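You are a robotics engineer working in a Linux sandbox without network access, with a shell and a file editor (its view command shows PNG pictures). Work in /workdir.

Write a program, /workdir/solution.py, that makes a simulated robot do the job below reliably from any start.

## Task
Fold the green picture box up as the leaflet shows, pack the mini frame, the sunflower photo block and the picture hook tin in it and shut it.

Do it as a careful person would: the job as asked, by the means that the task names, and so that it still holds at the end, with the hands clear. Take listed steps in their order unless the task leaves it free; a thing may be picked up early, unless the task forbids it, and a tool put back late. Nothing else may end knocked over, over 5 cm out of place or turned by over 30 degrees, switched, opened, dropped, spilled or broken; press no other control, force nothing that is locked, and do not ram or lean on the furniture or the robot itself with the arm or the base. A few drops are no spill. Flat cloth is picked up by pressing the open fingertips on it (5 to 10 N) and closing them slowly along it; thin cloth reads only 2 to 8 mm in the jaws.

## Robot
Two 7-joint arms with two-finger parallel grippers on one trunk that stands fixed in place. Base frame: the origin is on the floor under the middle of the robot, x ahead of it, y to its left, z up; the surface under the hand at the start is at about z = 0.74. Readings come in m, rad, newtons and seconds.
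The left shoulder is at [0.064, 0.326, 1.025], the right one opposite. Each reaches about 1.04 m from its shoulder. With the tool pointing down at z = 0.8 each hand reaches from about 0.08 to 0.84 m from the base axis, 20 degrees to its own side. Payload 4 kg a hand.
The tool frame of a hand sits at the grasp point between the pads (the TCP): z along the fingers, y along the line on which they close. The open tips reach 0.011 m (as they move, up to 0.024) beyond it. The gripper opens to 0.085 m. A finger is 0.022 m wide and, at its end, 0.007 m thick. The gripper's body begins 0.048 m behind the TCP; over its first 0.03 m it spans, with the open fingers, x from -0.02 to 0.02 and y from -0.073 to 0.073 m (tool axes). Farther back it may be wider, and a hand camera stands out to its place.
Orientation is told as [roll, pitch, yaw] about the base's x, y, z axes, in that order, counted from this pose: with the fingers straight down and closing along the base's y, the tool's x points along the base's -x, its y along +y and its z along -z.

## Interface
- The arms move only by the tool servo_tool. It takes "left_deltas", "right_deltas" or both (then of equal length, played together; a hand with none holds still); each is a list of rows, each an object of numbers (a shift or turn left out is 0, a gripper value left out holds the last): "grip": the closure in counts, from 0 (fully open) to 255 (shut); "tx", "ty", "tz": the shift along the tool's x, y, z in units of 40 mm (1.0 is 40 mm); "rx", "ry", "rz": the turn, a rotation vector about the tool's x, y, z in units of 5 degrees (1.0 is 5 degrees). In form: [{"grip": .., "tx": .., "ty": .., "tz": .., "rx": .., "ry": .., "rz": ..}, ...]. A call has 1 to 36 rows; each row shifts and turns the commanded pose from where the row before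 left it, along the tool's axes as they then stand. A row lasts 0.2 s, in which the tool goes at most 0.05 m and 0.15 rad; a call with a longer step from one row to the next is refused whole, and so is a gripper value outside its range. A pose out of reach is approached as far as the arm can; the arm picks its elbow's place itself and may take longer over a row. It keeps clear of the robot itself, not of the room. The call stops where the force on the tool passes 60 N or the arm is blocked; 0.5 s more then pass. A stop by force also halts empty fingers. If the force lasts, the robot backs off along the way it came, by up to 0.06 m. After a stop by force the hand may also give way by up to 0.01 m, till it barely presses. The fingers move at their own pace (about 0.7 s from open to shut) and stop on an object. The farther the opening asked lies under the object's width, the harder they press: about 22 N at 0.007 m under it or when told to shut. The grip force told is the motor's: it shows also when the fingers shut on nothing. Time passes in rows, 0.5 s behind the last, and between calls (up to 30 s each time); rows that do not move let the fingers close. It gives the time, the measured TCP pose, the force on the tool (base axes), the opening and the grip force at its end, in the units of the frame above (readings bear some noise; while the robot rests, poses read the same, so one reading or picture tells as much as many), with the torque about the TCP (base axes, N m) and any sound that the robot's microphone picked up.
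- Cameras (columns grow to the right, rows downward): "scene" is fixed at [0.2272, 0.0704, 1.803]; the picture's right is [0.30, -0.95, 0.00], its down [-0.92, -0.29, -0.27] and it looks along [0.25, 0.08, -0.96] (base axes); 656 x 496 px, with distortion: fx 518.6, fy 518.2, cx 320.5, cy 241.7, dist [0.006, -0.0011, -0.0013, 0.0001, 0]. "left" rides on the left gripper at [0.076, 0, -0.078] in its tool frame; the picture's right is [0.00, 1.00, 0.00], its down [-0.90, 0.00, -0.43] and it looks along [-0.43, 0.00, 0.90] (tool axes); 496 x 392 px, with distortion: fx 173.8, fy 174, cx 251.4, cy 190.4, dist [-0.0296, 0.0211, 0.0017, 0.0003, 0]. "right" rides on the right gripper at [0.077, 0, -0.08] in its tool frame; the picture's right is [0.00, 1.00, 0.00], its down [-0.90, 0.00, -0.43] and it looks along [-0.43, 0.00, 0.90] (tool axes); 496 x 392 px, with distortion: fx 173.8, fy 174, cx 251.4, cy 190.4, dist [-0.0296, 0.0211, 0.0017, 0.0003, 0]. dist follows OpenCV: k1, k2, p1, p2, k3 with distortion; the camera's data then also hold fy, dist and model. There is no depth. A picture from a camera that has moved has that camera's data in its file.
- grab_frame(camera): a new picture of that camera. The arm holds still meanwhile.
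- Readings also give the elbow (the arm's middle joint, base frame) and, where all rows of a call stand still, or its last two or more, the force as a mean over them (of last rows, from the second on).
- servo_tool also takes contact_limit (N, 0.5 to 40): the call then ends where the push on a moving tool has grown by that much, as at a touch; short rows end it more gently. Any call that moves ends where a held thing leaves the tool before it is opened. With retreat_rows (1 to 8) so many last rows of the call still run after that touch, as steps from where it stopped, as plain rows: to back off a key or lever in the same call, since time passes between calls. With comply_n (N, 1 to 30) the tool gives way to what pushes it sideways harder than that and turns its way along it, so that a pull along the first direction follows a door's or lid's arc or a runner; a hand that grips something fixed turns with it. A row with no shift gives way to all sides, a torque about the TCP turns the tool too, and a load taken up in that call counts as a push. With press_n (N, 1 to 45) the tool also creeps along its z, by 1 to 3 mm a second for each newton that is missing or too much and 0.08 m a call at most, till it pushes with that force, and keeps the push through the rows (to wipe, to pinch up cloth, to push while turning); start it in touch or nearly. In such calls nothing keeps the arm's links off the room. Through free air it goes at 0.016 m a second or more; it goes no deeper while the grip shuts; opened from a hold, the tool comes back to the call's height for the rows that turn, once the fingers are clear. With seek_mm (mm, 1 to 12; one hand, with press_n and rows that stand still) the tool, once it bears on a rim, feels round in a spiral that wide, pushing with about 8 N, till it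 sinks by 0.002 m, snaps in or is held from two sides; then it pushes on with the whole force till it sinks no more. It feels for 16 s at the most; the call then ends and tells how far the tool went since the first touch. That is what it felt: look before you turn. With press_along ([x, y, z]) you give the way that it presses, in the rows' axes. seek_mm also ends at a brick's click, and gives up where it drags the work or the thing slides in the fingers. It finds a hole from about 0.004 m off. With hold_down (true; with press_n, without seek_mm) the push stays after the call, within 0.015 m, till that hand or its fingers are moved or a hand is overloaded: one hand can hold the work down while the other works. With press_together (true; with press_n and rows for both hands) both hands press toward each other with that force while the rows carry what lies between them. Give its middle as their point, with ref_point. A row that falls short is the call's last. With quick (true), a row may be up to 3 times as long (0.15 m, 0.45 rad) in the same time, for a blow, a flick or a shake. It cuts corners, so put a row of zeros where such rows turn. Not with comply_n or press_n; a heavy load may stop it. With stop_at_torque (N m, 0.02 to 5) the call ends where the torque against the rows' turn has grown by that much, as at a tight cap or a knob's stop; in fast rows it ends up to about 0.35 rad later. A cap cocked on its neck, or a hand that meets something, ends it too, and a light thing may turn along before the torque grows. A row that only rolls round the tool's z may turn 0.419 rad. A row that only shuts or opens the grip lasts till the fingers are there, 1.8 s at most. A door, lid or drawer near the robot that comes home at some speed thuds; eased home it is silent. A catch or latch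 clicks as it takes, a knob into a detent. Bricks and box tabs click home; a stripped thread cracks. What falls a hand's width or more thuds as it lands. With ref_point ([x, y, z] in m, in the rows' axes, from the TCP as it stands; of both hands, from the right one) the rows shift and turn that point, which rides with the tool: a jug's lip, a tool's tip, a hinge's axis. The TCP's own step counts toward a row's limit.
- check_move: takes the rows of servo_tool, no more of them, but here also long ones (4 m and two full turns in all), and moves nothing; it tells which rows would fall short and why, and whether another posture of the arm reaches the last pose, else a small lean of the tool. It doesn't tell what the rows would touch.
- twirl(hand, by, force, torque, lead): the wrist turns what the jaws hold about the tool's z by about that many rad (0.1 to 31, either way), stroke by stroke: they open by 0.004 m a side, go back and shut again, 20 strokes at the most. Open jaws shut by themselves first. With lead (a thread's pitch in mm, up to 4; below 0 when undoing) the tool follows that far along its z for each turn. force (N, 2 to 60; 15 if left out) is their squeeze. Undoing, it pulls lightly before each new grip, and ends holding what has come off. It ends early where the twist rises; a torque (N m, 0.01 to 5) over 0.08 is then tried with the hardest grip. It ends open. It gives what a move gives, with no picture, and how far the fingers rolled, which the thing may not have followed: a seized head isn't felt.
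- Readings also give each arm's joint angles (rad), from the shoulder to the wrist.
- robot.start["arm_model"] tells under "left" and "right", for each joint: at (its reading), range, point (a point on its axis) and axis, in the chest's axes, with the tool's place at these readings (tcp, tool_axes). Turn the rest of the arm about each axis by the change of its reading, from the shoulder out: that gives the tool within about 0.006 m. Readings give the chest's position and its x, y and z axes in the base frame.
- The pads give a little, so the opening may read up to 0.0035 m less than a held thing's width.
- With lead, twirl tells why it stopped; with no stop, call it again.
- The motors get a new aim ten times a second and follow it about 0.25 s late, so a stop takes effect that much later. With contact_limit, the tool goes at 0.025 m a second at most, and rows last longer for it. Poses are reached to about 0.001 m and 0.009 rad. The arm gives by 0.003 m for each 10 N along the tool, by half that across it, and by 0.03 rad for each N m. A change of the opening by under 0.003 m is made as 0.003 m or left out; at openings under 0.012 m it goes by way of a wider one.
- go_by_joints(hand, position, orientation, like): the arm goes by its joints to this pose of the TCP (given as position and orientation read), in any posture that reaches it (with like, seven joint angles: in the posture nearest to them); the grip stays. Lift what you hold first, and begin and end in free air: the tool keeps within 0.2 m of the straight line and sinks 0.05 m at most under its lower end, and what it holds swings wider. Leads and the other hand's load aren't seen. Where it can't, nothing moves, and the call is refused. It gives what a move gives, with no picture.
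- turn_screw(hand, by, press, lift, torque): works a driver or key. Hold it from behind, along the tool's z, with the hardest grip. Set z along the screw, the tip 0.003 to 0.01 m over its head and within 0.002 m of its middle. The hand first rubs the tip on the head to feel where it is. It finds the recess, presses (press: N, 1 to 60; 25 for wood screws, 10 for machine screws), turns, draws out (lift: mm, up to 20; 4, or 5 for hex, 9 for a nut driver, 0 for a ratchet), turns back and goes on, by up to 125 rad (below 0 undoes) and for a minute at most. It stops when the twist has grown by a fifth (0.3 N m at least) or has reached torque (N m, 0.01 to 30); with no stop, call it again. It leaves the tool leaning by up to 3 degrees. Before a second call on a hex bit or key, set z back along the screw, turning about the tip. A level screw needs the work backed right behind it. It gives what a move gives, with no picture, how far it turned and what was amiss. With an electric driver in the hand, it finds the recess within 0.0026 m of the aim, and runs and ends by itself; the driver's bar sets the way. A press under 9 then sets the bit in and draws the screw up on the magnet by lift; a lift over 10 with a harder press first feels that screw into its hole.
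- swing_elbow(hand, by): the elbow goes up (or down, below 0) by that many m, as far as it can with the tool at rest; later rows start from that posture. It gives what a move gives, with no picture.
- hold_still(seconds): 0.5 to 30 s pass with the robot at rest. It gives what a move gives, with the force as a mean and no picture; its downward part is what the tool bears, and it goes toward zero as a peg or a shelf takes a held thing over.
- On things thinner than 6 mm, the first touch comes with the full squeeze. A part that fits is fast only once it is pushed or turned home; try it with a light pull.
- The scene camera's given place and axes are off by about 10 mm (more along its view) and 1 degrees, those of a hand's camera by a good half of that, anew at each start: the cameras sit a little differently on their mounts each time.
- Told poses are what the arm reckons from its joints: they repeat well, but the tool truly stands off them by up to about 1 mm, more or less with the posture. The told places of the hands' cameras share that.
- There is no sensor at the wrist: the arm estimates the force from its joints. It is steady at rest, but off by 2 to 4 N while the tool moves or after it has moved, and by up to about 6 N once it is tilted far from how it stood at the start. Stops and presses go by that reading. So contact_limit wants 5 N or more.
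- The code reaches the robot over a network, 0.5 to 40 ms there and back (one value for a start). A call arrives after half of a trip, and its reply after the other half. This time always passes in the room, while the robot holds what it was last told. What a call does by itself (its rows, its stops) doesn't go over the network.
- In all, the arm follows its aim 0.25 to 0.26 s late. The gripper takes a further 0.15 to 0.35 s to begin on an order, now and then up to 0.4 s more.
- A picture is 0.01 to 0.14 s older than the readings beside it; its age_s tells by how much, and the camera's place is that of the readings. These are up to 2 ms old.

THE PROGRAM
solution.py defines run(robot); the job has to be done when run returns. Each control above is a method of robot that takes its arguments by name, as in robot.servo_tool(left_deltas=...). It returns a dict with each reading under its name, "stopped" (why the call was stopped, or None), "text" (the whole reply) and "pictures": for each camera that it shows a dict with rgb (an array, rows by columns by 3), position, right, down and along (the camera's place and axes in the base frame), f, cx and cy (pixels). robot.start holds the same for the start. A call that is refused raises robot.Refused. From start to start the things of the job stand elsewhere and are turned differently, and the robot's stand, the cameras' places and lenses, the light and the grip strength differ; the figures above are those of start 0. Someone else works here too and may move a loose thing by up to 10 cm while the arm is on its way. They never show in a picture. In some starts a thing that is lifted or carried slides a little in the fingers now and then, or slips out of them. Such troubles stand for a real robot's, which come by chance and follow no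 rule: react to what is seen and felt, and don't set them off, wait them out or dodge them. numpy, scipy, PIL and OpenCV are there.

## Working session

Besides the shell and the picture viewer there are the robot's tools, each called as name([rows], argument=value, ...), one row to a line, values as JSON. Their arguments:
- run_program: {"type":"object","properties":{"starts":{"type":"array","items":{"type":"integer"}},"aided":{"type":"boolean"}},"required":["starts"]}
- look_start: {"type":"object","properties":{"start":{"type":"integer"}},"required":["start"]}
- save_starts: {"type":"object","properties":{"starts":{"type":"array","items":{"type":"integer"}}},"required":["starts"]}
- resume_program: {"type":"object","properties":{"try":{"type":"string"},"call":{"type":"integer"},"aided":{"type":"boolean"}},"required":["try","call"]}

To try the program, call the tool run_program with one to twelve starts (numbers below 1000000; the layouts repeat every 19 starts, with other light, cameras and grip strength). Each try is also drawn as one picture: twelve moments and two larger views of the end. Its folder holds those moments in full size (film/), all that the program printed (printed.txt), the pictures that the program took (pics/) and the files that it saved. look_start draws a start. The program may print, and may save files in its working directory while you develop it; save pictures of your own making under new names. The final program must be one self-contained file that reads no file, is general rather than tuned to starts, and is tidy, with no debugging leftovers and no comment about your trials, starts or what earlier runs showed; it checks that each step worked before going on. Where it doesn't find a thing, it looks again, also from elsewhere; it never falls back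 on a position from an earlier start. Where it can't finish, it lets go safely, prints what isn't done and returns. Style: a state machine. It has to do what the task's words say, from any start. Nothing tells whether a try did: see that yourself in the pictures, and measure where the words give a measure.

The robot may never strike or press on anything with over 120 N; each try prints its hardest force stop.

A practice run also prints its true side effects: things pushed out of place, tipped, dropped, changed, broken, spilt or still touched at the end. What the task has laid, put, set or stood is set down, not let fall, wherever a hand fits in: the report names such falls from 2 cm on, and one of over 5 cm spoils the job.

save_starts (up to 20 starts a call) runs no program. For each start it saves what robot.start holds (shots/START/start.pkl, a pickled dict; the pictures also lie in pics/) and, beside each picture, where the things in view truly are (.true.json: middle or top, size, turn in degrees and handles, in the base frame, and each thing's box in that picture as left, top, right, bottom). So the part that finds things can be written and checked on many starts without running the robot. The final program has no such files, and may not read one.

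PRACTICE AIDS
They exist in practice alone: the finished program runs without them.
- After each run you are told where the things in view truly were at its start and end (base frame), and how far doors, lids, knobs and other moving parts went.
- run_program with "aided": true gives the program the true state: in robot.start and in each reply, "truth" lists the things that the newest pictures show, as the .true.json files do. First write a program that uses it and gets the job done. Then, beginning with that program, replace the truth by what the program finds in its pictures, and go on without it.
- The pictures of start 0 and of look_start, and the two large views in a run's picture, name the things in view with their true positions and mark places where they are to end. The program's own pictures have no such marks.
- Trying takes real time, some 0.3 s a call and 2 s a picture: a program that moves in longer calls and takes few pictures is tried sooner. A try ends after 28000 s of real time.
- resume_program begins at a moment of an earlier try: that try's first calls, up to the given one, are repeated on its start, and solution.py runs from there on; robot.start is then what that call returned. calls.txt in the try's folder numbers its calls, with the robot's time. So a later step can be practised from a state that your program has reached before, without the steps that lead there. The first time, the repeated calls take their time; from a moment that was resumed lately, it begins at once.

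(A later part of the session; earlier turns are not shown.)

```bash
cd /workdir && cat src/55_plan.py && cat src/35_room.py
```

```text
# ---------------------------------------------------------------- planning

class Rehearsal(Arms):
    """Arms that move nothing and only note their aims."""

    def __init__(self, robot):
        super().__init__(robot)
        self.noted = {hand: [] for hand in HANDS}

    def move(self, ways, **_):
        for hand, way in ways.items():
            self.noted[hand] += way
            self.aims[hand] = self.noted[hand][-1]

    def travel(self, hand, aim, height):
        self.go(hand, aim)

    def pose(self, hand):
        return self.aims[hand][:2] if hand in self.aims else super().pose(hand)

    def gap(self, hand):
        return CARD

    def call(self, tool, **arguments):
        pass


def tray_work(hands):
    hands.pry_side(1, 0)
    hands.fold_side(1)
    for hand, side in product(HANDS, SIDE_NAME):
        hands.fold_ear(hand, side, 160)
    hands.fold_front(0)
    hands.roll_front()
    hands.clamp_front()
    hands.press_tabs_home()


def lid_work(hands):
    hands.drag(RIGHT, hands.box)
    for side, rest in ((-1, 0), (1, 34)):
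        hands.take_wing(side, rest, 2 * rest, 0)
        hands.bend_wing(side)
        hands.squeeze_wing(side, 0.02)
    hands.bend_flap(34, 68)


def worst(strains):
    """A cost that grows steeply as the greatest strain along the last axis nears 1."""
    return np.maximum(np.max(strains, axis=-1), 0) ** 4


def plan_place(robot, room, box, folds, work):
    """The place for the box at which the arms have most room for that work."""
    arms = Rehearsal(robot)
    work(Hands(arms, box))
    steps = np.array(list(product(np.arange(-10, 9) * 0.012, np.arange(-14, 6) * 0.015, range(-42, 22, 3))))
    steps = steps[np.abs(box.yaw + steps[:, 2]) < 24]

    def turned(vectors, share=1.0):
        return vectors @ Rotation.from_euler("z", -share * steps[:, 2:], degrees=True).as_matrix()

    def placed(points, share=1.0):
        return box.origin + turned(points - box.origin, share) + share * steps[:, None] * (1, 1, 0)

    frames = panel_frames(box, folds)
    card = np.vstack([frames[name].to_base(np.vstack([HULLS[name][0], RIMS[name][0][::4]])) for name in PANELS])
    card = card[card[:, 2] < TABLE_Z + 0.03]
    outside = [name for name, place in room.things.items() if oblong_distance(box, (SIDE_X, WALL_Y), place.origin) > 0]
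    costs = 0.3 * np.linalg.norm(steps / (1, 1, 400), axis=1) + 0.03 * steps.any(axis=1)
    costs += worst((room.edge + 0.035 - placed(frames["floor"].to_base(HULLS["floor"][0]))[..., 0]) / 0.045)
    for share, margin in ((0.25, 0.012), (0.5, 0.012), (0.75, 0.012), (1, 0.035)):
        on_its_way = placed(card, share)
        costs += worst(1 - room.to_others(on_its_way) / margin)
        costs += worst(1 - room.to_things(on_its_way, outside) / margin)
    for hand, aims in arms.noted.items():
        positions, axes = (np.array([aim[part] for aim in aims[::2]]) for part in (0, 1))
        tips = np.array([aim.position + finger * (aim.gap / 2 + FINGER) * aim.axes[:, 1]
                         for aim in aims for finger in (-1, 1) if aim.position[2] < TABLE_Z + 0.065])
        positions, directions = placed(positions), turned(axes[..., 2])
        costs += worst(arms.models[hand].strain(positions, directions))
        costs += worst((arms.models[hand].leftmost(positions, directions) + 0.11 - room.wall) / 0.055)
        costs += worst(1.2 - room.to_others(placed(tips[::3])) / 0.05)
    x, y, yaw = steps[costs.argmin()]
    return Frame(box.origin + (x, y, 0), box.axes @ rot_z(yaw))


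# turn is about the upright, lean about the line on which the jaws close, slant across it.
Grasp = namedtuple("Grasp", "cost name width turn lean slant")
SQUEEZE = 0.009
MOST_LEAN = 36


def grasp_aim(frame, grasp, lift=0.0, loose=0.0):
    """The hand at the thing that lies on that frame, or lifted along the two faces that it grips."""
    z = 0.004 + HALF_FINGER_WIDTH * abs(sin(grasp.lean)) + grasp.width / 2 * abs(sin(grasp.slant))
    axes = rot_z(grasp.turn) @ rot_x(grasp.slant) @ rot_y(grasp.lean) @ down(0)
    up = rot_z(grasp.turn) @ (frame.axes[2] @ rot_z(grasp.turn) * (1, 0, 1))
    return frame.aim((0, 0, z) + lift * up, axes, grasp.width)._replace(gap=min(grasp.width + loose, OPEN))


def berth_aim(model, box, grasp, lift=0.0):
    """The hand with the thing over its berth, the way round that is easier to reach."""
    thing = THINGS[grasp.name]
    yaws = (90 - grasp.turn, 270 - grasp.turn) if thing.round else (0, 180)
    grasp = grasp._replace(lean=max(grasp.lean, -MOST_LEAN), slant=0)
    aims = [grasp_aim(box.child((*thing.berth, CARD), rot_z(yaw)), grasp, lift, -SQUEEZE) for yaw in yaws]
    return min(aims, key=lambda aim: model.stretch(aim) - 0.001 * aim.axes[1, 0])


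def plan_grasp(model, room, box, name):
    """The right hand's best grasp of the thing."""
    thing, place, others = THINGS[name], room.things[name], [other for other in room.things if other != name]
    body = np.array([(0, 0.073, -0.06), (0, -0.073, -0.06), (0.085, 0, -0.08), (-0.04, 0, -0.1)])
    grasps = []
    for turn, lean, slant in product(range(0, 360, 15 if thing.round else 90), range(-54, 13, 6), range(-8, 9, 4)):
        width = thing.width if turn % 180 else thing.length
        grasp = Grasp(0, name, width, turn, lean, slant)
        aim, berth = grasp_aim(place, grasp, loose=0.02), berth_aim(model, box, grasp)
        tool = Frame(aim.position, aim.axes)
        tips, knuckles = (tool.to_base([(x, y * (aim.gap / 2 + out), z) for x in (-0.011, 0.011) for y in (-1, 1)])
                          for out, z in ((FINGER, 0.015), (0.018, -0.03)))
        twist = model.attitude(aim)[-1] - model.heading(aim)
        tilt, skew = np.degrees([np.arccos(min(-aim.axes[2, 2], 1)), np.arcsin(np.clip(aim.axes[2, 1], -1, 1))])
        cost = (abs(lean) / 200 + max(abs(slant), abs(skew)) / 40 + (width - thing.width) * 30
                + worst([abs(twist) / 40 - 3.2]) + worst([(tilt - MOST_LEAN) / 5])
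                + worst(model.strain(vec(aim.position, berth.position), vec(aim.axes, berth.axes)[..., 2]))
                + worst(1 - room.to_things(tips, others) / 0.012)
                + worst(1 - np.abs(oblong_distance(box, (SIDE_X, EAR_Y), np.vstack([tips, knuckles]))) / 0.015)
                + min(worst(1 - room.to_others(tool.to_base(body)) / 0.05), 2))
        grasps.append(grasp._replace(cost=cost))
    return min(grasps)


# ---------------------------------------------------------------- the room

def oblong_distance(frame, half_sizes, points):
    """How far the points lie outside an oblong on the table, seen from above."""
    beyond = np.abs(frame.to_local(points)[..., :2]) - half_sizes
    return np.linalg.norm(np.maximum(beyond, 0), axis=-1) + np.minimum(beyond.max(axis=-1), 0)


class Room:
    """A map of the table: its front edge, the wall to its left, and what stands on it."""

    CELL = 0.004
    CORNER = vec(0.16, -0.6)
    GRID = np.stack(np.meshgrid(np.arange(CORNER[0], 1.05, CELL), np.arange(CORNER[1], 0.9, CELL), [TABLE_Z],
                                indexing="ij"), axis=-1)[:, :, 0]

    def __init__(self, views, blank, things):
        self.things = things
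        colours = np.array([view.colours_at(self.GRID) for view in views])
        known = np.uint8(self.to_things(self.GRID, things) < 0.012)
        for name, frame in panel_frames(blank, {}).items():
            cv2.fillConvexPoly(known, self.cells(frame.to_base(HULLS[name][0]))[:, ::-1], 1)
        known = cv2.dilate(known, np.ones((5, 5), np.uint8)) > 0
        around = np.where(known[..., None], np.nan, colours)
        self.edge = self.find_edge(around, blank)
        self.wall = self.find_wall(around, blank)
        x, y = self.GRID[:, 0, 0], self.GRID[0, :, 1]
        wooden = is_wooden(colours).sum(axis=0) > 0.2 * np.isfinite(colours[..., 0]).sum(axis=0)
        taken = np.uint8(~wooden & ~known & (x[:, None] > self.edge + 0.01))
        taken = cv2.morphologyEx(taken, cv2.MORPH_CLOSE, np.ones((3, 3), np.uint8))
        taken = cv2.morphologyEx(taken, cv2.MORPH_OPEN, np.ones((6, 6), np.uint8))
        taken[:, y > self.wall] = 1
        outside, inside = (cv2.distanceTransform(mask, cv2.DIST_L2, 5) for mask in (1 - taken, taken))
        self.distances = (outside - inside) * self.CELL

    def cells(self, points):
        cells = np.round((points[..., :2] - self.CORNER) / self.CELL)
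        return np.int32(np.clip(cells, 0, np.array(self.GRID.shape[:2]) - 1))

    def find_edge(self, colours, blank):
        """The edge is the one line in front of the box that all views see in the same place."""
        shades = np.log(colours + 10)
        steps = (shades[:, 2:] - shades[:, :-2])[:, :, np.abs(self.GRID[0, :, 1] - blank.origin[1] - 0.05) < 0.42]
        lines = np.nan_to_num(np.minimum(np.linalg.norm(steps, axis=-1), 0.3)).sum(axis=2)
        lines = np.log((lines + 1) / (np.isfinite(steps[..., 0]).sum(axis=2) + 20)).mean(axis=0)
        lines -= np.convolve(lines, np.ones(9) / 9, "same")
        x = self.GRID[1:-1, 0, 0]
        return x[np.argmax(lines * (x > 0.19) * (x < blank.origin[0] - 0.05))]

    def find_wall(self, colours, blank):
        """The wall begins at the line to the left of the box where the wood's warm colour ends."""
        warmth = sum(tint(colours[:, np.abs(self.GRID[:, 0, 0] - self.edge - 0.2) < 0.18]))
        lines = np.nansum(np.clip(warmth[..., :-4] - warmth[..., 4:], -0.08, 0.08), axis=(0, 1))
        y = self.GRID[0, 4:, 1]
        return y[np.argmax(lines * (y > blank.origin[1] + 0.3))]

    def to_others(self, points):
        """How far the points are from the wall and from what is not part of the job."""
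        cells = self.cells(points)
        return self.distances[cells[..., 0], cells[..., 1]]

    def to_things(self, points, names):
        """How far the points are from the named things to pack."""
        return np.min([np.ones(points.shape[:-1])]
                      + [oblong_distance(self.things[name], vec(THINGS[name].width, THINGS[name].length) / 2, points)
                         for name in names], axis=0)
```

```bash
cd /workdir && cat src/10_base.py
```

```text
"""Fold the green picture box, pack the three things in it and shut it."""
import re
from collections import Counter, namedtuple
from copy import copy
from enum import Enum
from itertools import product

import cv2
import numpy as np
from scipy.optimize import least_squares
from scipy.spatial.transform import Rotation

LEFT, RIGHT = "left", "right"
HANDS = (LEFT, RIGHT)
CAMERAS = ("scene", LEFT, RIGHT)
TABLE_Z = 0.74

# The box's frame lies on the table under the middle of its floor: x runs from the near side
# to the far side, y from the front wall to the back wall. Lengths in m, angles in degrees.
CARD = 0.003
SIDE_X = 0.0965
WALL_Y = 0.1015
EAR_Y = 0.0982
WALL = 0.053
EAR = 0.06
WALL_TOP = 0.007
INNER_WALL = 0.051
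LID = 0.193
WING_X = 0.092
WING = 0.045
WING_END = 0.177
FLAP = 0.045

OPEN = 0.085
FINGER = 0.007
HALF_FINGER_WIDTH = 0.011
TOOL_DOWN = np.diag([-1.0, 1.0, -1.0])
JOINT_STIFFNESS = np.array([750.0, 640.0, 800.0, 950.0, 700.0, 700.0, 700.0])
LONGEST_LEAD, LONGEST_CREEP = 0.031, 0.043
UPPER_ARM, FOREARM, WRIST = 0.4208, 0.3143, 0.3095


# ---------------------------------------------------------------- geometry

def vec(*values):
    return np.array(values, float)


def sin(angle):
    return np.sin(np.radians(angle))


def cos(angle):
    return np.cos(np.radians(angle))


def rot_x(a):
    return np.array([[1, 0, 0], [0, cos(a), -sin(a)], [0, sin(a), cos(a)]])


def rot_y(a):
    return np.array([[cos(a), 0, sin(a)], [0, 1, 0], [-sin(a), 0, cos(a)]])


def rot_z(a):
    return np.array([[cos(a), -sin(a), 0], [sin(a), cos(a), 0], [0, 0, 1]])


def ramp(value, start, end):
    """0 before start, 1 behind end, linear between."""
    return float(np.clip((value - start) / (end - start), 0, 1))


def wrap(angle, period=360):
    return (angle + period / 2) % period - period / 2


def down(azimuth):
    """Tool axes with the fingers straight down and the hand camera toward that azimuth."""
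    return rot_z(azimuth - 180) @ TOOL_DOWN


def tip_reach(gap):
    """How far the fingertips stand beyond the TCP at this opening."""
    return np.sqrt(0.0575 ** 2 - (min(max(gap, 0), OPEN) / 2 - 0.0057) ** 2) - 0.033


# A TCP pose in the base frame, with the opening and the force that the tips are to exert.
Aim = namedtuple("Aim", "position axes gap force")


class Frame:
    """A place and three axes in the base frame."""

    def __init__(self, origin, axes):
        self.origin, self.axes = vec(*origin), axes

    @property
    def yaw(self):
        return np.degrees(np.arctan2(self.axes[1, 0], self.axes[0, 0]))

    def to_base(self, points):
        return self.origin + np.asarray(points, float) @ self.axes.T

    def to_local(self, points):
        return (np.asarray(points, float) - self.origin) @ self.axes

    def child(self, point, turn):
        """The frame that lies at a point of this one, turned by that matrix."""
        return Frame(self.to_base(point), self.axes @ turn)

    def aim(self, point, axes, gap=0.0, spot=(0, 0, 0), force=(0, 0, 0)):
        """The aim that puts a spot of the hand (tool axes, from between the tips) at the point."""
        axes = self.axes @ axes
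        position = self.to_base(point) - axes @ (vec(*spot) + vec(0, 0, tip_reach(gap)))
        return Aim(position, axes, gap, self.axes @ vec(*force))


TABLE = Frame((0, 0, TABLE_Z), np.eye(3))


class StepFailed(Exception):
    """A step did not come out as it should."""


# ---------------------------------------------------------------- arms

class ArmModel:
    """Kinematics of one arm, and how it gives under a load."""

    def __init__(self, model, chest):
        self.zero = np.array(model["at"])
        self.low, self.high = np.array(model["range"]).T
        self.points = np.array(model["point"]) + chest
        axes = np.array(model["axis"])
        self.joint_axes = axes / np.linalg.norm(axes, axis=1, keepdims=True)
        self.tcp = np.array(model["tcp"]) + chest
        self.tool_axes = np.array(model["tool_axes"]).T

    def forward(self, joints):
        """The TCP's position, its axes and its Jacobian."""
        turn, shift = np.eye(3), np.zeros(3)
        points, axes = [], []
        steps = Rotation.from_rotvec(self.joint_axes * (joints - self.zero)[:, None]).as_matrix()
        for axis, point, step in zip(self.joint_axes, self.points, steps):
            points.append(turn @ point + shift)
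            axes.append(turn @ axis)
            shift = shift + turn @ (point - step @ point)
            turn = turn @ step
        tcp = turn @ self.tcp + shift
        jacobian = np.vstack([np.cross(axes, tcp - np.array(points)).T, np.array(axes).T])
        return tcp, turn @ self.tool_axes, jacobian

    def stretch(self, aim):
        """How far the wrist is from the shoulder at this aim."""
        return np.linalg.norm(aim.position - WRIST * aim.axes[:, 2] - self.points[1])

    def within_reach(self, aim):
        """The aim, drawn toward the shoulder at its own height if the arm would fall short."""
        reach = aim.position - WRIST * aim.axes[:, 2] - self.points[1]
        share = min(np.sqrt(0.72 ** 2 - reach[2] ** 2) / np.hypot(*reach[:2]), 1)
        return aim._replace(position=aim.position - (1 - share) * reach * (1, 1, 0))

    def strain(self, positions, directions):
        """How near the arm is to its limits (0: at ease, 1: at one) with the tool there."""
        reach = positions - WRIST * directions - self.points[1]
        stretch = np.linalg.norm(reach, axis=-1)
        reach /= stretch[..., None]
        along = np.clip((stretch ** 2 + FOREARM ** 2 - UPPER_ARM ** 2) / (2 * stretch * FOREARM), -1, 1)
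        outward = np.sum(reach * directions, axis=-1)
        upward = (directions[..., 2] - reach[..., 2] * outward) / np.sqrt(1 - reach[..., 2] ** 2)
        bend = np.arccos(np.clip(along * outward - np.sqrt(1 - along ** 2) * upward, -1, 1))
        return np.max([(stretch - 0.685) / 0.05, (0.3 - stretch) / 0.055, (bend - 1.7) / 0.4], axis=0)

    def leftmost(self, positions, directions):
        """How far to the left the arm reaches with the tool there. A bent elbow stands out beyond the wrist."""
        reach = positions - WRIST * directions - self.points[1]
        return self.points[1][1] + reach[..., 1] * np.maximum(0.47 / np.linalg.norm(reach, axis=-1), 1)

    def heading(self, aim):
        """The azimuth from the shoulder to the wrist."""
        x, y, _ = aim.position - WRIST * aim.axes[:, 2] - self.points[1]
        return np.degrees(np.arctan2(y, x))

    def attitude(self, aim):
        """The aim's lean, as a rotation vector, and its azimuth, within the wrist's range."""
        pivot = np.cross((0, 0, -1), aim.axes[:, 2])
        lean = pivot / max(np.linalg.norm(pivot), 1e-9) * np.arccos(np.clip(-aim.axes[2, 2], -1, 1))
        x, y, _ = Rotation.from_rotvec(-lean).apply(aim.axes[:, 0])
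        heading = self.heading(aim)
        return np.r_[lean, heading + wrap(np.degrees(np.arctan2(y, x)) - heading)]

    def posture(self, aim):
        """Joint angles that reach the aim with the elbow up."""
        reach = aim.position - self.points[0]
        heading = np.arctan2(reach[1], reach[0]) * self.joint_axes[0][2]
        weights = vec(1, 1, 1, 0.3, 0.3, 0.3)
        found = []
        for wrist in (-2.0, 0.0, 2.0):
            joints = vec(heading, 0.5, 0, 1.6, 0, 1.0, wrist)
            for _ in range(40):
                tcp, axes, jacobian = self.forward(joints)
                turn = Rotation.from_matrix(aim.axes @ axes.T).as_rotvec()
                error = weights * np.r_[aim.position - tcp, turn]
                jacobian = weights[:, None] * jacobian
                jacobian[:, 2] = 0
                step = jacobian.T @ np.linalg.solve(jacobian @ jacobian.T + 1e-4 * np.eye(6), error)
                joints = np.clip(joints + step / max(1, np.abs(step).max() / 0.4), self.low, self.high)
            found.append((np.linalg.norm(error), tuple(joints)))
        return np.array(min(found)[1])

    def compliance(self, joints):
        """The fingertips' shift for each newton on them (a 3 by 3 matrix)."""
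        _, axes, jacobian = self.forward(joints)
        at_tips = jacobian[:3] + np.cross(jacobian[3:].T, axes[:, 2] * 0.018).T
        return at_tips / JOINT_STIFFNESS @ at_tips.T


def fill_in(start, way, step, turn):
    """The way from the start on, cut into aims that lie one row apart."""
    aims = []
    for end in way:
        twist = Rotation.from_matrix(start.axes.T @ end.axes).as_rotvec()
        rows = int(np.ceil(max(np.linalg.norm(end.position - start.position) / step,
                               np.linalg.norm(twist) / np.radians(turn),
                               np.linalg.norm(end.force - start.force) / 8.0, 0.5)))
        for part in np.arange(1, rows + 1) / rows:
            aims.append(Aim(start.position + part * (end.position - start.position),
                            start.axes @ Rotation.from_rotvec(part * twist).as_matrix(),
                            end.gap, start.force + part * (end.force - start.force)))
        start = end
    return aims


class Arms:
    """Moves the two hands through aims and keeps the newest readings."""

    def __init__(self, robot):
        self.robot = robot
        self.reading = robot.start
        chest = np.array(robot.start["chest position"])
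        self.models = {hand: ArmModel(robot.start["arm_model"][hand], chest) for hand in HANDS}
        self.aims, self.commanded = {}, {}
        self.clicked = False
        for hand in HANDS:
            self.resync(hand, self.gap(hand))

    def pose(self, hand):
        axes = Rotation.from_euler("xyz", self.reading[hand + "_orientation"]).as_matrix()
        return np.array(self.reading[hand + "_position"]), axes @ TOOL_DOWN

    def gap(self, hand):
        return self.reading[hand + "_finger_gap"]

    def joints(self, hand):
        return np.array(self.reading[hand + "_joint angles"])

    def spot(self, hand, spot=(0, 0, 0)):
        """Where a spot of the hand (tool axes, from between the tips) is."""
        position, axes = self.pose(hand)
        return position + axes @ (vec(*spot) + vec(0, 0, tip_reach(self.gap(hand))))

    def push(self, hand):
        """The force that the hand exerts."""
        return -np.array(self.reading[hand + "_force"])

    def resync(self, hand, gap=None):
        """Takes the measured pose as the commanded one, as after a stop."""
        self.commanded[hand] = self.pose(hand)
        gap = self.aims[hand].gap if gap is None else gap
        self.aims[hand] = Aim(*self.commanded[hand], gap, np.zeros(3))

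    def call(self, tool, **arguments):
        self.reading = getattr(self.robot, tool)(**arguments)
        self.clicked |= bool(re.search(r"heard:.*click", self.reading["text"]))
        return self.reading

    def picture(self, camera):
        return self.robot.grab_frame(camera=camera)["pictures"][camera]

    def _rows(self, hand, aims):
        give = self.models[hand].compliance(self.joints(hand))
        position, axes = self.commanded[hand]
        rows = []
        for aim in aims:
            lead = give @ aim.force
            goal = aim.position + lead / max(1, np.linalg.norm(lead) / LONGEST_LEAD)
            shift = axes.T @ (goal - position) / 0.04
            turn = Rotation.from_matrix(axes.T @ aim.axes).as_rotvec(degrees=True) / 5
            grip = np.clip(255 * (1 - aim.gap / OPEN), 0, 255)
            values = map(float, (*shift, *turn, grip))
            rows.append(dict(zip(("tx", "ty", "tz", "rx", "ry", "rz", "grip"), values)))
            position, axes = goal, aim.axes
        return rows, (position, axes)

    def move(self, ways, step=0.035, turn=7.5, **options):
        """Plays each hand's way of aims. Tells whether a contact_limit ended it early."""
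        while any(ways.values()):
            paths = {hand: fill_in(self.aims[hand], way, step, turn) for hand, way in ways.items() if way}
            length = min(36, max(map(len, paths.values())))
            arguments, ends = dict(options), {}
            for hand, path in paths.items():
                aims = (path + path[-1:] * length)[:length]
                arguments[hand + "_deltas"], commanded = self._rows(hand, aims)
                ends[hand] = aims[-1], commanded
            reply = self.call("servo_tool", **arguments)
            stopped = reply["stopped"]
            short = [hand for hand in paths if hand + " hand out of reach" in reply["text"]]
            for hand in paths:
                self.aims[hand], self.commanded[hand] = ends[hand]
                if stopped or hand in short:
                    self.resync(hand)
            for hand in short:
                if np.linalg.norm(self.pose(hand)[0] - ends[hand][0].position) > 0.01:
                    raise StepFailed(f"the {hand} hand does not reach")
            if stopped and "left the tool" in stopped:
                length = int(re.search(r"row (\d+)", stopped).group(1)) - 1
            elif stopped and "contact_limit" in options:
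                return True
            elif stopped:
                raise StepFailed(stopped)
            ways = {hand: path[length:] for hand, path in paths.items()}
        return False

    def go(self, hand, *way, **options):
        return self.move({hand: way}, **options)

    def grip(self, hand, gap, aim=None):
        """Sets the opening, at the given aim or where the hand is."""
        self.go(hand, *[(aim or self.aims[hand])._replace(gap=gap)] * 4)

    def rise(self, hand, by):
        """Lifts the hand into free air, where the measured pose tells the commanded one."""
        aim = self.aims[hand]._replace(force=np.zeros(3))
        self.go(hand, aim, self.models[hand].within_reach(aim._replace(position=aim.position + vec(0, 0, by))))
        self.resync(hand)

    def travel(self, hand, aim, height):
        """Goes to the aim with the tips at least that high over the table on the way."""
        start = self.aims[hand]._replace(force=np.zeros(3))
        ends = [np.r_[np.maximum(end.position, (-9, -9, TABLE_Z + height + tip_reach(0))),
                      self.models[hand].attitude(end)] for end in (start, aim)]
        legs = 1 + int(abs(ends[1][-1] - ends[0][-1]) / 30)
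        across = [aim._replace(position=pose[:3], axes=Rotation.from_rotvec(pose[3:6]).as_matrix() @ down(pose[6]))
                  for pose in np.linspace(*ends, legs + 1)[1:]]
        self.go(hand, start._replace(position=ends[0][:3]), *across, *fill_in(across[-1], [aim], 0.018, 7.5))

    def bear_down(self, hand, aim):
        """Comes down on the aim, builds up its force and keeps it."""
        idle = self.push(hand)
        part = aim.force * min(1, 20 / np.linalg.norm(aim.force))
        self.go(hand, aim._replace(force=np.zeros(3)), aim._replace(force=part), step=0.005)
        part = part + np.clip(part - (self.push(hand) - idle), -6, 6)
        give = self.models[hand].compliance(self.joints(hand))
        along = give @ part / np.linalg.norm(give @ part)
        self.go(hand, aim._replace(force=part))
        force = aim.force * min(1, LONGEST_CREEP / np.linalg.norm(give @ aim.force))
        self.go(hand, *[self.aims[hand]] * 3, press_n=float(force @ along), hold_down=True,
                press_along=(aim.axes.T @ along).tolist())

    def let_up(self, hand, by):
        """Ends bear_down, backing off the way it pressed, and lifts the hand."""
        aim = self.aims[hand]
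        excess = np.linalg.norm(self.push(hand)) * 1.3 / np.linalg.norm(aim.force)
        self.go(hand, aim._replace(force=aim.force * (1 - excess)))
        self.resync(hand)
        self.rise(hand, by)

    def wait(self, seconds):
        self.call("hold_still", seconds=seconds)

    def raise_elbow(self, hand):
        self.call("swing_elbow", hand=hand, by=0.15)
        self.resync(hand)

    def go_by_joints(self, hand, aim):
        """Goes to the aim and ends with the elbow up."""
        orientation = Rotation.from_matrix(aim.axes @ TOOL_DOWN.T).as_euler("xyz")
        reply = self.call("go_by_joints", hand=hand, position=aim.position.tolist(),
                          orientation=orientation.tolist(),
                          like=self.models[hand].posture(aim).tolist())
        self.resync(hand)
        if reply["stopped"]:
            raise StepFailed(reply["stopped"])
```

```bash
cd /workdir && cat src/50_hands.py; cat src/32_things.py
```

```text
# ---------------------------------------------------------------- handwork

class Crease:
    """A level crease and the open hand that works on its panel with the outer finger's pad.

    The frame lies on the table under the crease, and its x points to the flat panel's edge.
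    """

    def __init__(self, frame, hand, camera_side, length):
        self.frame, self.hand, self.camera_side, self.length = frame, hand, camera_side, length
        self.pad = 0, camera_side * OPEN / 2, 0

    def at(self, out, z, force=(0, 0), pitch=3):
        axes = rot_y(pitch) @ down(90 * self.camera_side)
        return self.frame.aim((out, 0, z), axes, OPEN, self.pad, (force[0], 0, force[1]))

    def before_edge(self, z):
        return self.at(self.length + 0.009, z)

    def on_arc(self, angle, radius, inward=0, onward=0, z=0, pitch=3):
        """The tip on the panel at that angle, pushing toward the crease and around it."""
        force = -inward * cos(angle) - onward * sin(angle), onward * cos(angle) - inward * sin(angle)
        return self.at(radius * cos(angle), radius * sin(angle) + z, force, pitch)


class Hands:
    """The motions on the box, each in the box's frame. A side is -1 (near) or 1 (far).

    Card springs back to about 0.6 of the angle at which it was held, so whatever has to stand
    square by itself is bent far over and kept there for a while.
    """

    SETTING_TIME = 8

    def __init__(self, arms, box=None):
        self.arms = arms
        self.box = box
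        self.holder = None

    def press_aim(self, hand, x, y, z, force=(0, 0, 0)):
        """The open fingertips on the box's floor, with the hand leaning out of the other's way."""
        end = 1 if hand == LEFT else -1
        for twist in range(0, 41, 5):
            axes = rot_z(end * twist) @ rot_x(-end * 30) @ down(-90 * end)
            if self.arms.models[hand].stretch(self.box.aim((x, y + end * twist / 2000, 0), axes)) < 0.705:
                break
        return self.box.aim((x, y + end * twist / 2000, z), axes, OPEN, (-HALF_FINGER_WIDTH, 0, 0), force)

    def hold(self, hand, x, y, force):
        self.arms.travel(hand, self.press_aim(hand, x, y, 0.012), 0.1)
        self.arms.bear_down(hand, self.press_aim(hand, x, y, CARD - 0.001, force))
        self.holder = hand

    def release(self, height=0.09):
        if self.holder:
            hand, self.holder = self.holder, None
            self.arms.let_up(hand, height)

    def stand_by(self, hand):
        """Takes the hand to its own end of the box."""
        y, lean = (0.14, 0) if hand == LEFT else (-0.19, 15)
        aim = self.box.aim((0, y, 0.13), rot_x(lean) @ down(0), OPEN)
        self.arms.travel(hand, self.arms.models[hand].within_reach(aim), 0.11)

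    def catch_edge(self, crease, push):
        """Slides a fingertip over the table against the panel's edge. Tells the edge's radius."""
        edge = crease.length
        self.arms.go(crease.hand, crease.before_edge(-0.001), crease.at(edge + 0.005, -0.001, (0, -5)),
                     crease.at(edge - 0.002, -0.001, (-4, -5)), crease.at(edge - 0.002, -0.001, (-push - 2, -5)),
                     step=0.004)
        return crease.frame.to_local(self.arms.spot(crease.hand, crease.pad))[0] - 0.0015

    def side_crease(self, side, y=0):
        return Crease(self.box.child((side * SIDE_X, y, 0), rot_z(90 - 90 * side)), LEFT, side, WALL)

    def pry_side(self, side, push):
        """Breaks a side's crease, lifting the side by the grip of a pad on its edge."""
        arms, crease = self.arms, self.side_crease(side)
        arms.travel(LEFT, crease.before_edge(0.012), 0.07)
        idle = arms.push(LEFT)
        radius = self.catch_edge(crease, push)
        arms.go(LEFT, *(crease.at(radius, z, (-push, 0)) for z in (0, 0.001, 0.002, 0.003)))
        push += np.clip(push - (idle - arms.push(LEFT)) @ crease.frame.axes[:, 0], -2, 5)
        arms.go(LEFT, *(crease.on_arc(angle, radius, push, 6 * ramp(angle, 0, 14))
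                        for angle in (4, 6, 8, 10, 13, 16, 20, 24, 28, 32, 36)))
        arms.go(LEFT, crease.on_arc(14, WALL), crease.at(WALL + 0.007, 0.012), crease.at(WALL + 0.007, 0.07),
                step=0.015)

    def fold_side(self, side):
        arms, crease = self.arms, self.side_crease(side, 0.08)
        arms.travel(LEFT, crease.at(WALL + 0.007, 0.01), 0.05)
        arms.go(LEFT, crease.at(WALL + 0.004, 0.003),
                *(crease.on_arc(angle, WALL - 0.011 * ramp(angle, 40, 90), 7 * ramp(angle, 60, 30),
                                5 * ramp(angle, 12, 30), -0.009 * ramp(angle, 90, 40))
                  for angle in range(12, 151, 6)))
        arms.wait(self.SETTING_TIME)
        arms.go(LEFT, *(crease.on_arc(angle, 0.044) for angle in (130, 110, 90, 75)), crease.at(0.015, 0.085),
                step=0.015)

    def fold_ear(self, hand, side, limit):
        """Swings an ear in with the shut fingers: the left hand a back ear, the right a front one."""
        arms, end = self.arms, 1 if hand == LEFT else -1

        def at(angle, z=0.026):
            off = CARD / 2 + HALF_FINGER_WIDTH * (abs(cos(angle)) + abs(sin(angle)))
            x, y = SIDE_X - 0.042 * sin(angle) + off * cos(angle), EAR_Y + 0.042 * cos(angle) + off * sin(angle)
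            return self.box.aim((side * x, end * y, z), rot_x(-end * 12) @ down(end * 90))

        arms.travel(hand, at(-38), 0.08)
        arms.go(hand, at(-18), *map(at, np.linspace(0, limit, 13)))
        arms.wait(self.SETTING_TIME)
        arms.go(hand, *map(at, (130, 110, 90, 70)), at(70, 0.085))

    def front_crease(self):
        return Crease(self.box.child((0, -WALL_Y, 0), rot_z(-90)), RIGHT, 1, WALL + WALL_TOP + INNER_WALL + 0.001)

    def fold_front(self, push):
        arms, crease = self.arms, self.front_crease()
        arms.travel(RIGHT, crease.before_edge(0.012), 0.08)
        radius = self.catch_edge(crease, 7)
        arms.go(RIGHT, *(crease.at(radius, z, (-7, 0)) for z in (0, 0.002, 0.005, 0.01, 0.005)),
                crease.before_edge(0.005), step=0.005)
        radius = self.catch_edge(crease, push)
        arms.go(RIGHT, *(crease.on_arc(angle, radius - 0.003 * ramp(angle, 5, 25) - 0.004 * ramp(angle, 50, 80), push,
                                       2.5 * ramp(angle, 0, 25), pitch=3 + 17 * ramp(angle, 2, 20))
                         for angle in (0, 2, 5, *range(10, 91, 8))))
        arms.go(RIGHT, crease.on_arc(70, 0.106, pitch=20), crease.on_arc(42, 0.108, pitch=20),
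                crease.at(0.1, 0.115, pitch=20))

    def roll_front(self):
        """Stands the front wall up with the shut fingers and rolls the inner wall over the ears."""
        arms = self.arms

        def at(y, z, lean=30, force=(0, 0)):
            spot = 0, -FINGER * ramp(z, 0.06, 0.09), 0
            return self.box.aim((0, y - WALL_Y, z), rot_x(lean) @ down(0), 0, spot, (0, *force))

        def over(angle, ahead, force):
            return at(0.042 * sin(angle) + ahead, 0.057 + 0.042 * cos(angle), 30 - 25 * ramp(angle, 40, 130),
                      (force * cos(angle), -force * sin(angle)))

        arms.travel(RIGHT, at(-0.11, 0.115), 0.11)
        arms.go(RIGHT, at(-0.11, 0.115), at(-0.11, 0.055),
                *(at(-0.098 * cos(angle) - 0.002, 0.098 * sin(angle)) for angle in range(40, 91, 10)))
        arms.go(RIGHT, *(over(angle, 0.006 * ramp(angle, 60, 90) - 0.002, 5) for angle in (*range(10, 81, 10), 85, 90)))
        arms.wait(3)
        arms.go(RIGHT, over(70, 0, 0), over(60, -0.008, 0), step=0.005)
        arms.go(RIGHT, *(over(angle, 0.02 * ramp(angle, 100, 130) - 0.012, 2) for angle in range(70, 151, 5)),
                step=0.003)
        arms.wait(3)
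        arms.go(RIGHT, at(0.04, 0.06, 15), at(0.02, 0.085, 25), at(-0.02, 0.095), at(-0.05, 0.1))

    def wall_grip(self, y, z, lean, gap):
        """The right hand astride the front wall; y and z place the outer pad's tip."""
        return self.box.aim((0.025, y - WALL_Y, z), rot_x(lean) @ down(0), gap, (0, gap / 2, 0))

    def clamp_front(self):
        """Takes the front wall and the rolled inner wall between the jaws and closes them."""
        arms, at = self.arms, self.wall_grip
        arms.travel(RIGHT, at(-0.07, 0.09, 35, 0.045), 0.09)
        arms.go(RIGHT, at(-0.07, 0.04, 35, 0.045), at(-0.003, 0.042, 35, 0.045), step=0.012)
        arms.go(RIGHT, at(-0.003, 0.04, 17, 0.045), at(-0.003, 0.036, 0, 0.045), at(-0.003, 0.026, 0, 0.045),
                step=0.008)
        arms.grip(RIGHT, 0.033, at(-0.003, 0.022, 0, 0.033))
        arms.grip(RIGHT, 0.022, at(-0.003, 0.02, 0, 0.022))
        arms.grip(RIGHT, 0, at(-0.002, 0.02, 0, 0.01))
        for _ in range(3):
            if arms.gap(RIGHT) > 0.012:
                arms.go(RIGHT, *(at(-0.002, 0.02, lean, 0.01)._replace(gap=0) for lean in (9, 9, 9, 0, 0, 0)), turn=3)

    def press_tabs_home(self):
        """Presses on the clamped wall's top till the tabs click, and lets the wall go."""
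        arms = self.arms

        def at(z, force=0):
            return self.box.aim((-0.058, -EAR_Y, z), rot_x(-20) @ rot_y(-18) @ down(-90), force=(0, 0, -force))

        arms.travel(LEFT, at(0.066), 0.09)
        idle, effort, since_click = arms.push(LEFT), 50, 0
        for _ in range(6):
            arms.go(LEFT, at(0.057, effort), at(0.057, effort))
            effort = min(effort * 31 / max((idle - arms.push(LEFT))[2], 20), 80)
            arms.grip(RIGHT, 0.014)
            since_click += arms.clicked
            if since_click == 3:
                break
            arms.go(LEFT, at(0.057, effort / 3))
            arms.grip(RIGHT, 0)
        arms.wait(3)
        arms.go(LEFT, at(0.057), at(0.09), self.press_aim(LEFT, -0.03, 0.04, 0.11))
        arms.grip(RIGHT, 0.03)

    def drag(self, hand, place):
        """Slides the box to the place: the left hand by the near side, the right by the front wall."""
        arms = self.arms
        point, axes = ((-SIDE_X - 0.003, 0.06, 0.025), down(-90)) if hand == LEFT else ((0, -EAR_Y, 0.025), down(0))
        arms.travel(hand, self.box.aim(point, axes)._replace(gap=0.04), 0.08)
        arms.grip(hand, 0)
        if arms.gap(hand) < 0.0012:
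            raise StepFailed("the jaws missed the box's wall")
        arms.go(hand, place.aim(point, axes), step=0.008, turn=2.5)
        self.box = place
        arms.grip(hand, 0.03)
        self.stand_by(hand)

    def lid_frame(self, back, slope):
        """On the lid's crease, with y along the lid and z out of its inner face."""
        return self.box.child((0, WALL_Y + WALL * cos(back), CARD / 2 + WALL * sin(back)), rot_x(slope))

    def wing_grip(self, side, angle, back=48, slope=90, gap=0, spot=(0, 0, 0)):
        """The left hand astride a wing of the raised lid."""
        tilt = np.interp(angle, (30, 125), (15 if side < 0 else 0, 50))
        wing = self.lid_frame(back, slope).child((side * WING_X, 0.148, 0), rot_x(-90) @ rot_z(-side * angle))
        return wing.aim((side * 0.031, 0, 0), rot_y(side * tilt) @ down(0), gap, spot)

    def behind_wing(self, side, back, slope, depth, push=0, pitch=3):
        """The left hand's outer pad on the back of a flat wing, that deep under its top edge."""
        point = self.lid_frame(back, slope).to_base((side * (WING_X + 0.029), WING_END - depth, -CARD / 2))
        return self.box.aim(self.box.to_local(point), rot_x(-pitch) @ down(0), OPEN, (0, -OPEN / 2, 0),
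                            (0, -push * cos(slope + 12), -push * sin(slope - 12)))

    def take_wing(self, side, back, slope, push):
        """Stands the lid up by the end of a flat wing, and pinches the wing."""
        arms, short = self.arms, 0

        def back_at(angle):
            return back + min(0.36 * (angle - slope), 9)

        def at(angle):
            depth = short + np.interp(angle, (0, 25, 45, 90), (0, 0.0015, 0.006, 0.016))
            return self.behind_wing(side, back_at(angle), angle, depth, push * ramp(angle, 60, 40),
                                    np.interp(angle, (10, 40, 60, 90), (3, 14, 14, 0)) * ramp(slope, 55, 40))

        if slope < 5:
            crease = Crease(self.box.child((side * (WING_X + 0.029), WALL_Y + WALL, 0), rot_z(90)), LEFT, -1, WING_END)
            arms.travel(LEFT, crease.before_edge(0.012), 0.08)
            back, slope, short = 0, 0, WING_END - self.catch_edge(crease, push - 1)
        else:
            short, first = 0.004, at(slope)
            behind = first.position + self.box.axes @ (0, 0.03, -0.008)
            arms.travel(LEFT, first._replace(position=behind, force=np.zeros(3)), 0.08 + 0.23 * sin(slope))
        for angles in ((0, 0.5, 1.5, 4, 8, 13, 19, 25), (31, 38, 45, 52), (60, 68, 76, 83, 90)):
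            arms.go(LEFT, *(at(angle) for angle in angles if angle >= slope))
        arms.go(LEFT, *(self.wing_grip(side, 0, back_at(90), gap=gap, spot=(0, -0.46 * gap, 0))
                        for gap in (0.06, 0.06, 0.04, 0.04, 0.02, 0.02, 0, 0, 0, 0)))
        if not 0.0012 < arms.gap(LEFT) < 0.006:
            raise StepFailed("the jaws missed the wing")

    def raise_back_wall(self, side):
        """Folds the back wall up by the pinched wing. The lid leans in, or its crease would flatten."""
        poses = [self.wing_grip(side, 0, back, max(90, back + 28)) for back in (20, 35, 48, 62, 70, 78, 84, 90)]
        self.arms.go(LEFT, *poses, step=0.008)
        self.arms.wait(3)
        self.arms.go(LEFT, *poses[:1:-1], step=0.012)

    def bend_wing(self, side):
        arms = self.arms
        arms.go(LEFT, *(self.wing_grip(side, angle) for angle in range(0, 131, 10)))
        arms.wait(3)
        arms.go(LEFT, *(self.wing_grip(side, angle) for angle in (115, 100, 85, 75)))
        arms.grip(LEFT, 0.02)
        arms.go(LEFT, self.wing_grip(side, 75, gap=0.02, spot=(0, 0, 0.04)))

    def over_lid(self, azimuth=0):
        return self.box.aim((0, 0.2, 0.31), rot_y(-10) @ down(azimuth), OPEN)

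    def squeeze_wing(self, side, last_gap):
        """Takes the lid and its bent wing between the jaws, and squeezes the wing far over."""
        arms = self.arms

        def at(inset, swing, gap, slope=90, tilt=15):
            upright = rot_x(-np.interp(slope, (55, 80), (80, 90)))
            hinge = self.lid_frame(0.53 * slope, slope).child((side * WING_X, 0.158, -CARD / 2), upright)
            return hinge.aim((-side * inset, 0, 0), rot_y(side * tilt) @ down(side * swing), gap,
                             (-side * HALF_FINGER_WIDTH, -gap / 2, 0))

        def beside(x, y, z, lean):
            return self.box.aim((side * x, y, z), rot_y(-side * lean) @ down(0), 0.06)

        arms.travel(LEFT, beside(0.15, 0.07, 0.19, 10), 0.19)
        arms.raise_elbow(LEFT)
        arms.go(LEFT, beside(0.15, 0.22, 0.15, 10), at(-0.02, 50, 0.06, 55, -5), at(0.012, 50, 0.06, 55, 5),
                *(at(0.012, 50, 0.06, slope, 8) for slope in range(62, 91, 7)))
        arms.go(LEFT, *[at(0.012, 50, 0.05)] * 3, at(0.012, 40, 0.042), at(0.012, 30, 0.037))
        arms.go(LEFT, at(0.012, 0, 0.032))
        arms.grip(LEFT, 0.025, at(0.024, 0, 0.025))
        arms.grip(LEFT, last_gap, at(0.032, 0, last_gap))
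        arms.wait(self.SETTING_TIME)
        arms.go(LEFT, *[at(0.024, 0, 0.035)] * 3, *[at(0.012, 0, 0.07)] * 3, at(0.012, 0, 0.07, 75, 10),
                at(0.012, 0, 0.07, 62, 8), at(-0.03, 0, 0.07, 62, -5), beside(0.13, 0.22, 0.29, 12 + 10 * side),
                self.over_lid())

    def bend_flap(self, rest_back, rest_slope):
        arms = self.arms

        def at(angle, gap=0.0, lift=0, back=rest_back, slope=rest_slope):
            flap = self.lid_frame(back, slope).child((0, LID, 0), rot_x(angle - 90))
            return flap.aim((0, 0, 0.02 + lift), down(0), gap)

        arms.travel(LEFT, at(22, OPEN, 0.06), 0.29)
        arms.go(LEFT, at(22, OPEN, -0.003), *[at(22, 0.04)] * 2, *[at(22)] * 4)
        if arms.gap(LEFT) > 0.0012:
            arms.go(LEFT, *(at(angle, back=30, slope=56) for angle in range(35, 101, 5)))
            arms.wait(4)
            arms.go(LEFT, at(80), at(70), *[at(58, 0.02)] * 3, at(58, 0.02, 0.045))

    def back_push(self, y, z, lean, gap=OPEN):
        """The left hand behind the box: y and z place its lower tip, the upper one meets the lid."""
        return self.box.aim((0, WALL_Y + y, z), rot_x(-lean) @ down(0), gap, (0, -gap / 2, 0))

    def front_stop(self, y, z, lean=36):
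        """The right hand's open fingertips before the front wall."""
        return self.box.aim((0, y - WALL_Y, z), rot_x(lean) @ down(-90), OPEN, (-HALF_FINGER_WIDTH, 0, 0))

    def shut_lid(self):
        """The left hand stands the back wall up and rolls the lid down; the right tucks the flap in."""
        arms, push, stop = self.arms, self.back_push, self.front_stop

        def roll(*leans):
            arms.go(LEFT, *(push(0, 0.035 - (65 - lean) / 15000, lean) for lean in leans), turn=2)

        arms.travel(RIGHT, stop(-0.02, 0.03), 0.09)
        arms.go(RIGHT, stop(-0.0025, 0.03))
        arms.travel(LEFT, push(0.25, 0.27, 0, 0.02), 0.3)
        under_lid = (0.26, 0.12, 5), (0.215, 0.06, 17), (0.15, 0.03, 31), (0.08, 0.02, 48)
        arms.go(LEFT, *(push(*pose, 0.02) for pose in under_lid), step=0.025)
        arms.raise_elbow(LEFT)
        arms.grip(LEFT, OPEN, push(0.075, 0.015, 48))
        arms.go(LEFT, push(0.03, 0.02, 60), push(0.015, 0.03, 68), push(0.006, 0.036, 68), push(0, 0.036, 66),
                step=0.006)
        roll(60, 50, 42, 35)
        arms.go(RIGHT, stop(-0.04, 0.03), stop(-0.04, 0.045, 8), stop(-0.015, 0.062, 8))
        arms.go(RIGHT, stop(0.016, 0.062, 8), step=0.005)
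        roll(30, 25, 21)
        arms.go(RIGHT, stop(-0.012, 0.062, 8), stop(-0.012, 0.03, 20), stop(-0.0025, 0.03, 20))
        roll(18, 16, 14)
        arms.wait(self.SETTING_TIME)
        arms.go(LEFT, push(0.01, 0.04, 14), push(0.01, 0.15, 14))
        arms.go(RIGHT, stop(-0.05, 0.03, 20), stop(-0.05, 0.15, 20))



# ---------------------------------------------------------------- the things to pack

# A berth is the thing's place in the box. A sketch of its top is painted patch over patch, in
# mm from its middle: an oblong as (half width, lowest y, highest y), a disc as (radius, middle).
# Its back has one plain colour.
Thing = namedtuple("Thing", "width length round berth back least_likeness sketch")
THING_HEIGHT = 0.016
THINGS = {
    "mini frame": Thing(0.054, 0.076, False, (-0.038, 0.04), (70, 66, 69), 0.76, (
        ((27, -38, 38), (80, 72, 75)), ((19, -30, 30), (140, 115, 127)),
        ((19, -13, 30), (175, 160, 152)), ((19, 4, 30), (222, 210, 212)))),
    "sunflower photo block": Thing(0.052, 0.072, False, (0.037, 0.04), (160, 118, 81), 0.7, (
        ((26, -36, 36), (175, 138, 105)), ((24, -34, 34), (122, 116, 68)), ((24, 0, 34), (185, 186, 200)),
        ((16, (-3, 4)), (222, 178, 80)), ((7, (-3, 4)), (132, 96, 58)))),
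    "picture hook tin": Thing(0.051, 0.051, True, (0, -0.032), (78, 100, 130), 0.7, (
        ((25.5, (0, 0)), (95, 105, 122)), ((22, (0, 0)), (247, 230, 218)), ((14, -3, 12), (209, 198, 193)))),
}
GROUNDS = ((45, 70, 55), 70 * WOOD, 130 * WOOD, (200, 190, 180))


def face_down(view, thing):
    """The view and the thing in two greys, the lighter for what has the colour of the thing's back."""
    palette = contrasts(vec(thing.back, *GROUNDS, *(other.back for other in THINGS.values())))
    layers = contrasts(cv2.blur(view.rgb, (3, 3)))
    nearest = np.tensordot((0.06, 1, 1), (layers[..., None] - palette[:, None, None]) ** 2, 1).argmin(axis=-1)
    view, outline = copy(view), thing.sketch[0][0]
    view.rgb = np.float32(np.dstack([100 + 50 * (nearest == 0)] * 3))
    around = (outline[0] + 10, (0, 0)) if thing.round else np.add(outline, (10, -10, 10))
    return view, thing._replace(least_likeness=0.76, sketch=((around, 100), (outline, 150)))


def slopes(box, thing):
    """The frames under the thing as it may lean on the box's front wall, inside or outside."""
    for way, tilt in product((1, -1), range(42, 91, 6)):
        foot = min(WALL + CARD, thing.length * sin(tilt)) * cos(tilt) / sin(tilt)
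        out = (WALL_TOP + CARD) / 2 + foot - thing.length / 2 * cos(tilt)
        yield box.child((0, WALL_TOP / 2 - WALL_Y + way * out, thing.length / 2 * sin(tilt)), rot_x(-way * tilt))


def paint(thing, yaw, cell):
    """The thing's sketch, turned by yaw on a grid, and which cells it covers."""
    half = int((thing.length * 0.62 + 0.01) / cell)
    x, y = 1000 * cell * np.mgrid[-half:half + 1, -half:half + 1]
    x, y = x * cos(yaw) + y * sin(yaw), y * cos(yaw) - x * sin(yaw)
    picture, covers = np.zeros((*x.shape, 3)) + thing.sketch[0][1], []
    for (size, *where), colour in thing.sketch:
        if len(where) == 1:
            depth = size - np.hypot(x - where[0][0], y - where[0][1])
        else:
            depth = np.min([size - abs(x), y - where[0], where[1] - y], axis=0)
        covers.append(np.clip(0.5 + depth / 2.5, 0, 1))
        picture += covers[-1][..., None] * (colour - picture)
    return picture, np.float32(covers[0])


def contrasts(colours):
    """Brightness, redness and yellowness, on a scale that the light does not change."""
    red, green, blue = np.log(np.moveaxis(colours, -1, 0) + 20)
    return np.float32([(red + green + blue) / 2, 2 * (red - green), red / 2 + green / 2 - blue])


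def match_thing(view, thing, bed, reach, cell, yaws):
    """Where on the bed's plane the view is most like the thing's sketch, and how like (1 at most)."""
    x, y = cell * np.mgrid[-(reach // cell):reach // cell + 1, -(reach // cell):reach // cell + 1]
    grid = bed.to_base(np.stack([x, y, 0 * x], axis=-1))
    colours = view.colours_at(grid + THING_HEIGHT * bed.axes[:, 2])
    unseen = np.float32(np.isnan(colours[..., 0]))
    resting = np.abs(grid[..., 2] - bed.origin[2]) < 0.01
    layers = contrasts(cv2.GaussianBlur(np.nan_to_num(colours), (0, 0), 0.001 / cell))
    found = []
    for yaw in yaws:
        picture, weights = paint(thing, yaw, cell)
        weights /= weights.sum()
        sketch = contrasts(picture)
        sketch -= np.sum(sketch * weights, axis=(1, 2), keepdims=True)
        overlap = sum(cv2.filter2D(layer, -1, part * weights) for layer, part in zip(layers, sketch))
        variance = (cv2.filter2D(np.sum(layers ** 2, axis=0), -1, weights)
                    - sum(cv2.filter2D(layer, -1, weights) ** 2 for layer in layers))
        expected = np.sum(sketch ** 2 * weights)
        faded = np.clip(variance / expected, 0.25, 1)
        likeness = 2 * np.sqrt(faded) * overlap / (variance + faded * expected)
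        likeness *= resting & (cv2.filter2D(unseen, -1, weights) < 0.01)
        found.append((Frame(grid.reshape(-1, 3)[likeness.argmax()], bed.axes @ rot_z(yaw)), likeness.max()))
    return max(found, key=lambda entry: entry[1])


def find_thing(views, thing, middle, reach, fell_near=None):
    """The frame under the thing, with x across its width; None if no view shows it there.

    Right at the middle, where the thing is expected, a weaker likeness will do. If it fell near
    the box, it may also lie face down or lean on the front wall.
    """
    flat = TABLE.child((*middle[:2], 0), np.eye(3))
    looks, beds, found = [(view, thing) for view in views], [(flat, reach)], []
    if fell_near:
        looks += [face_down(view, thing) for view in views]
        beds += [(slope, SIDE_X) for slope in slopes(fell_near, thing)]
    for (view, look), (bed, span) in product(looks, beds):
        eye = bed.to_local(view.eye.origin)
        if bed is flat or look is thing and eye[2] > 0.35 * np.linalg.norm(eye):
            place, _ = match_thing(view, look, bed, span + 0.05, 0.003, range(0, 360, 90 if thing.round else 15))
            place, likeness = match_thing(view, look, place, 0.06, 0.001, range(-10, 11, 2))
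            found.append((place, likeness - look.least_likeness))
    place, margin = max(found, key=lambda entry: entry[1])
    return place if margin + 0.14 * (np.linalg.norm(place.origin - middle) < 0.012) > 0 else None
```

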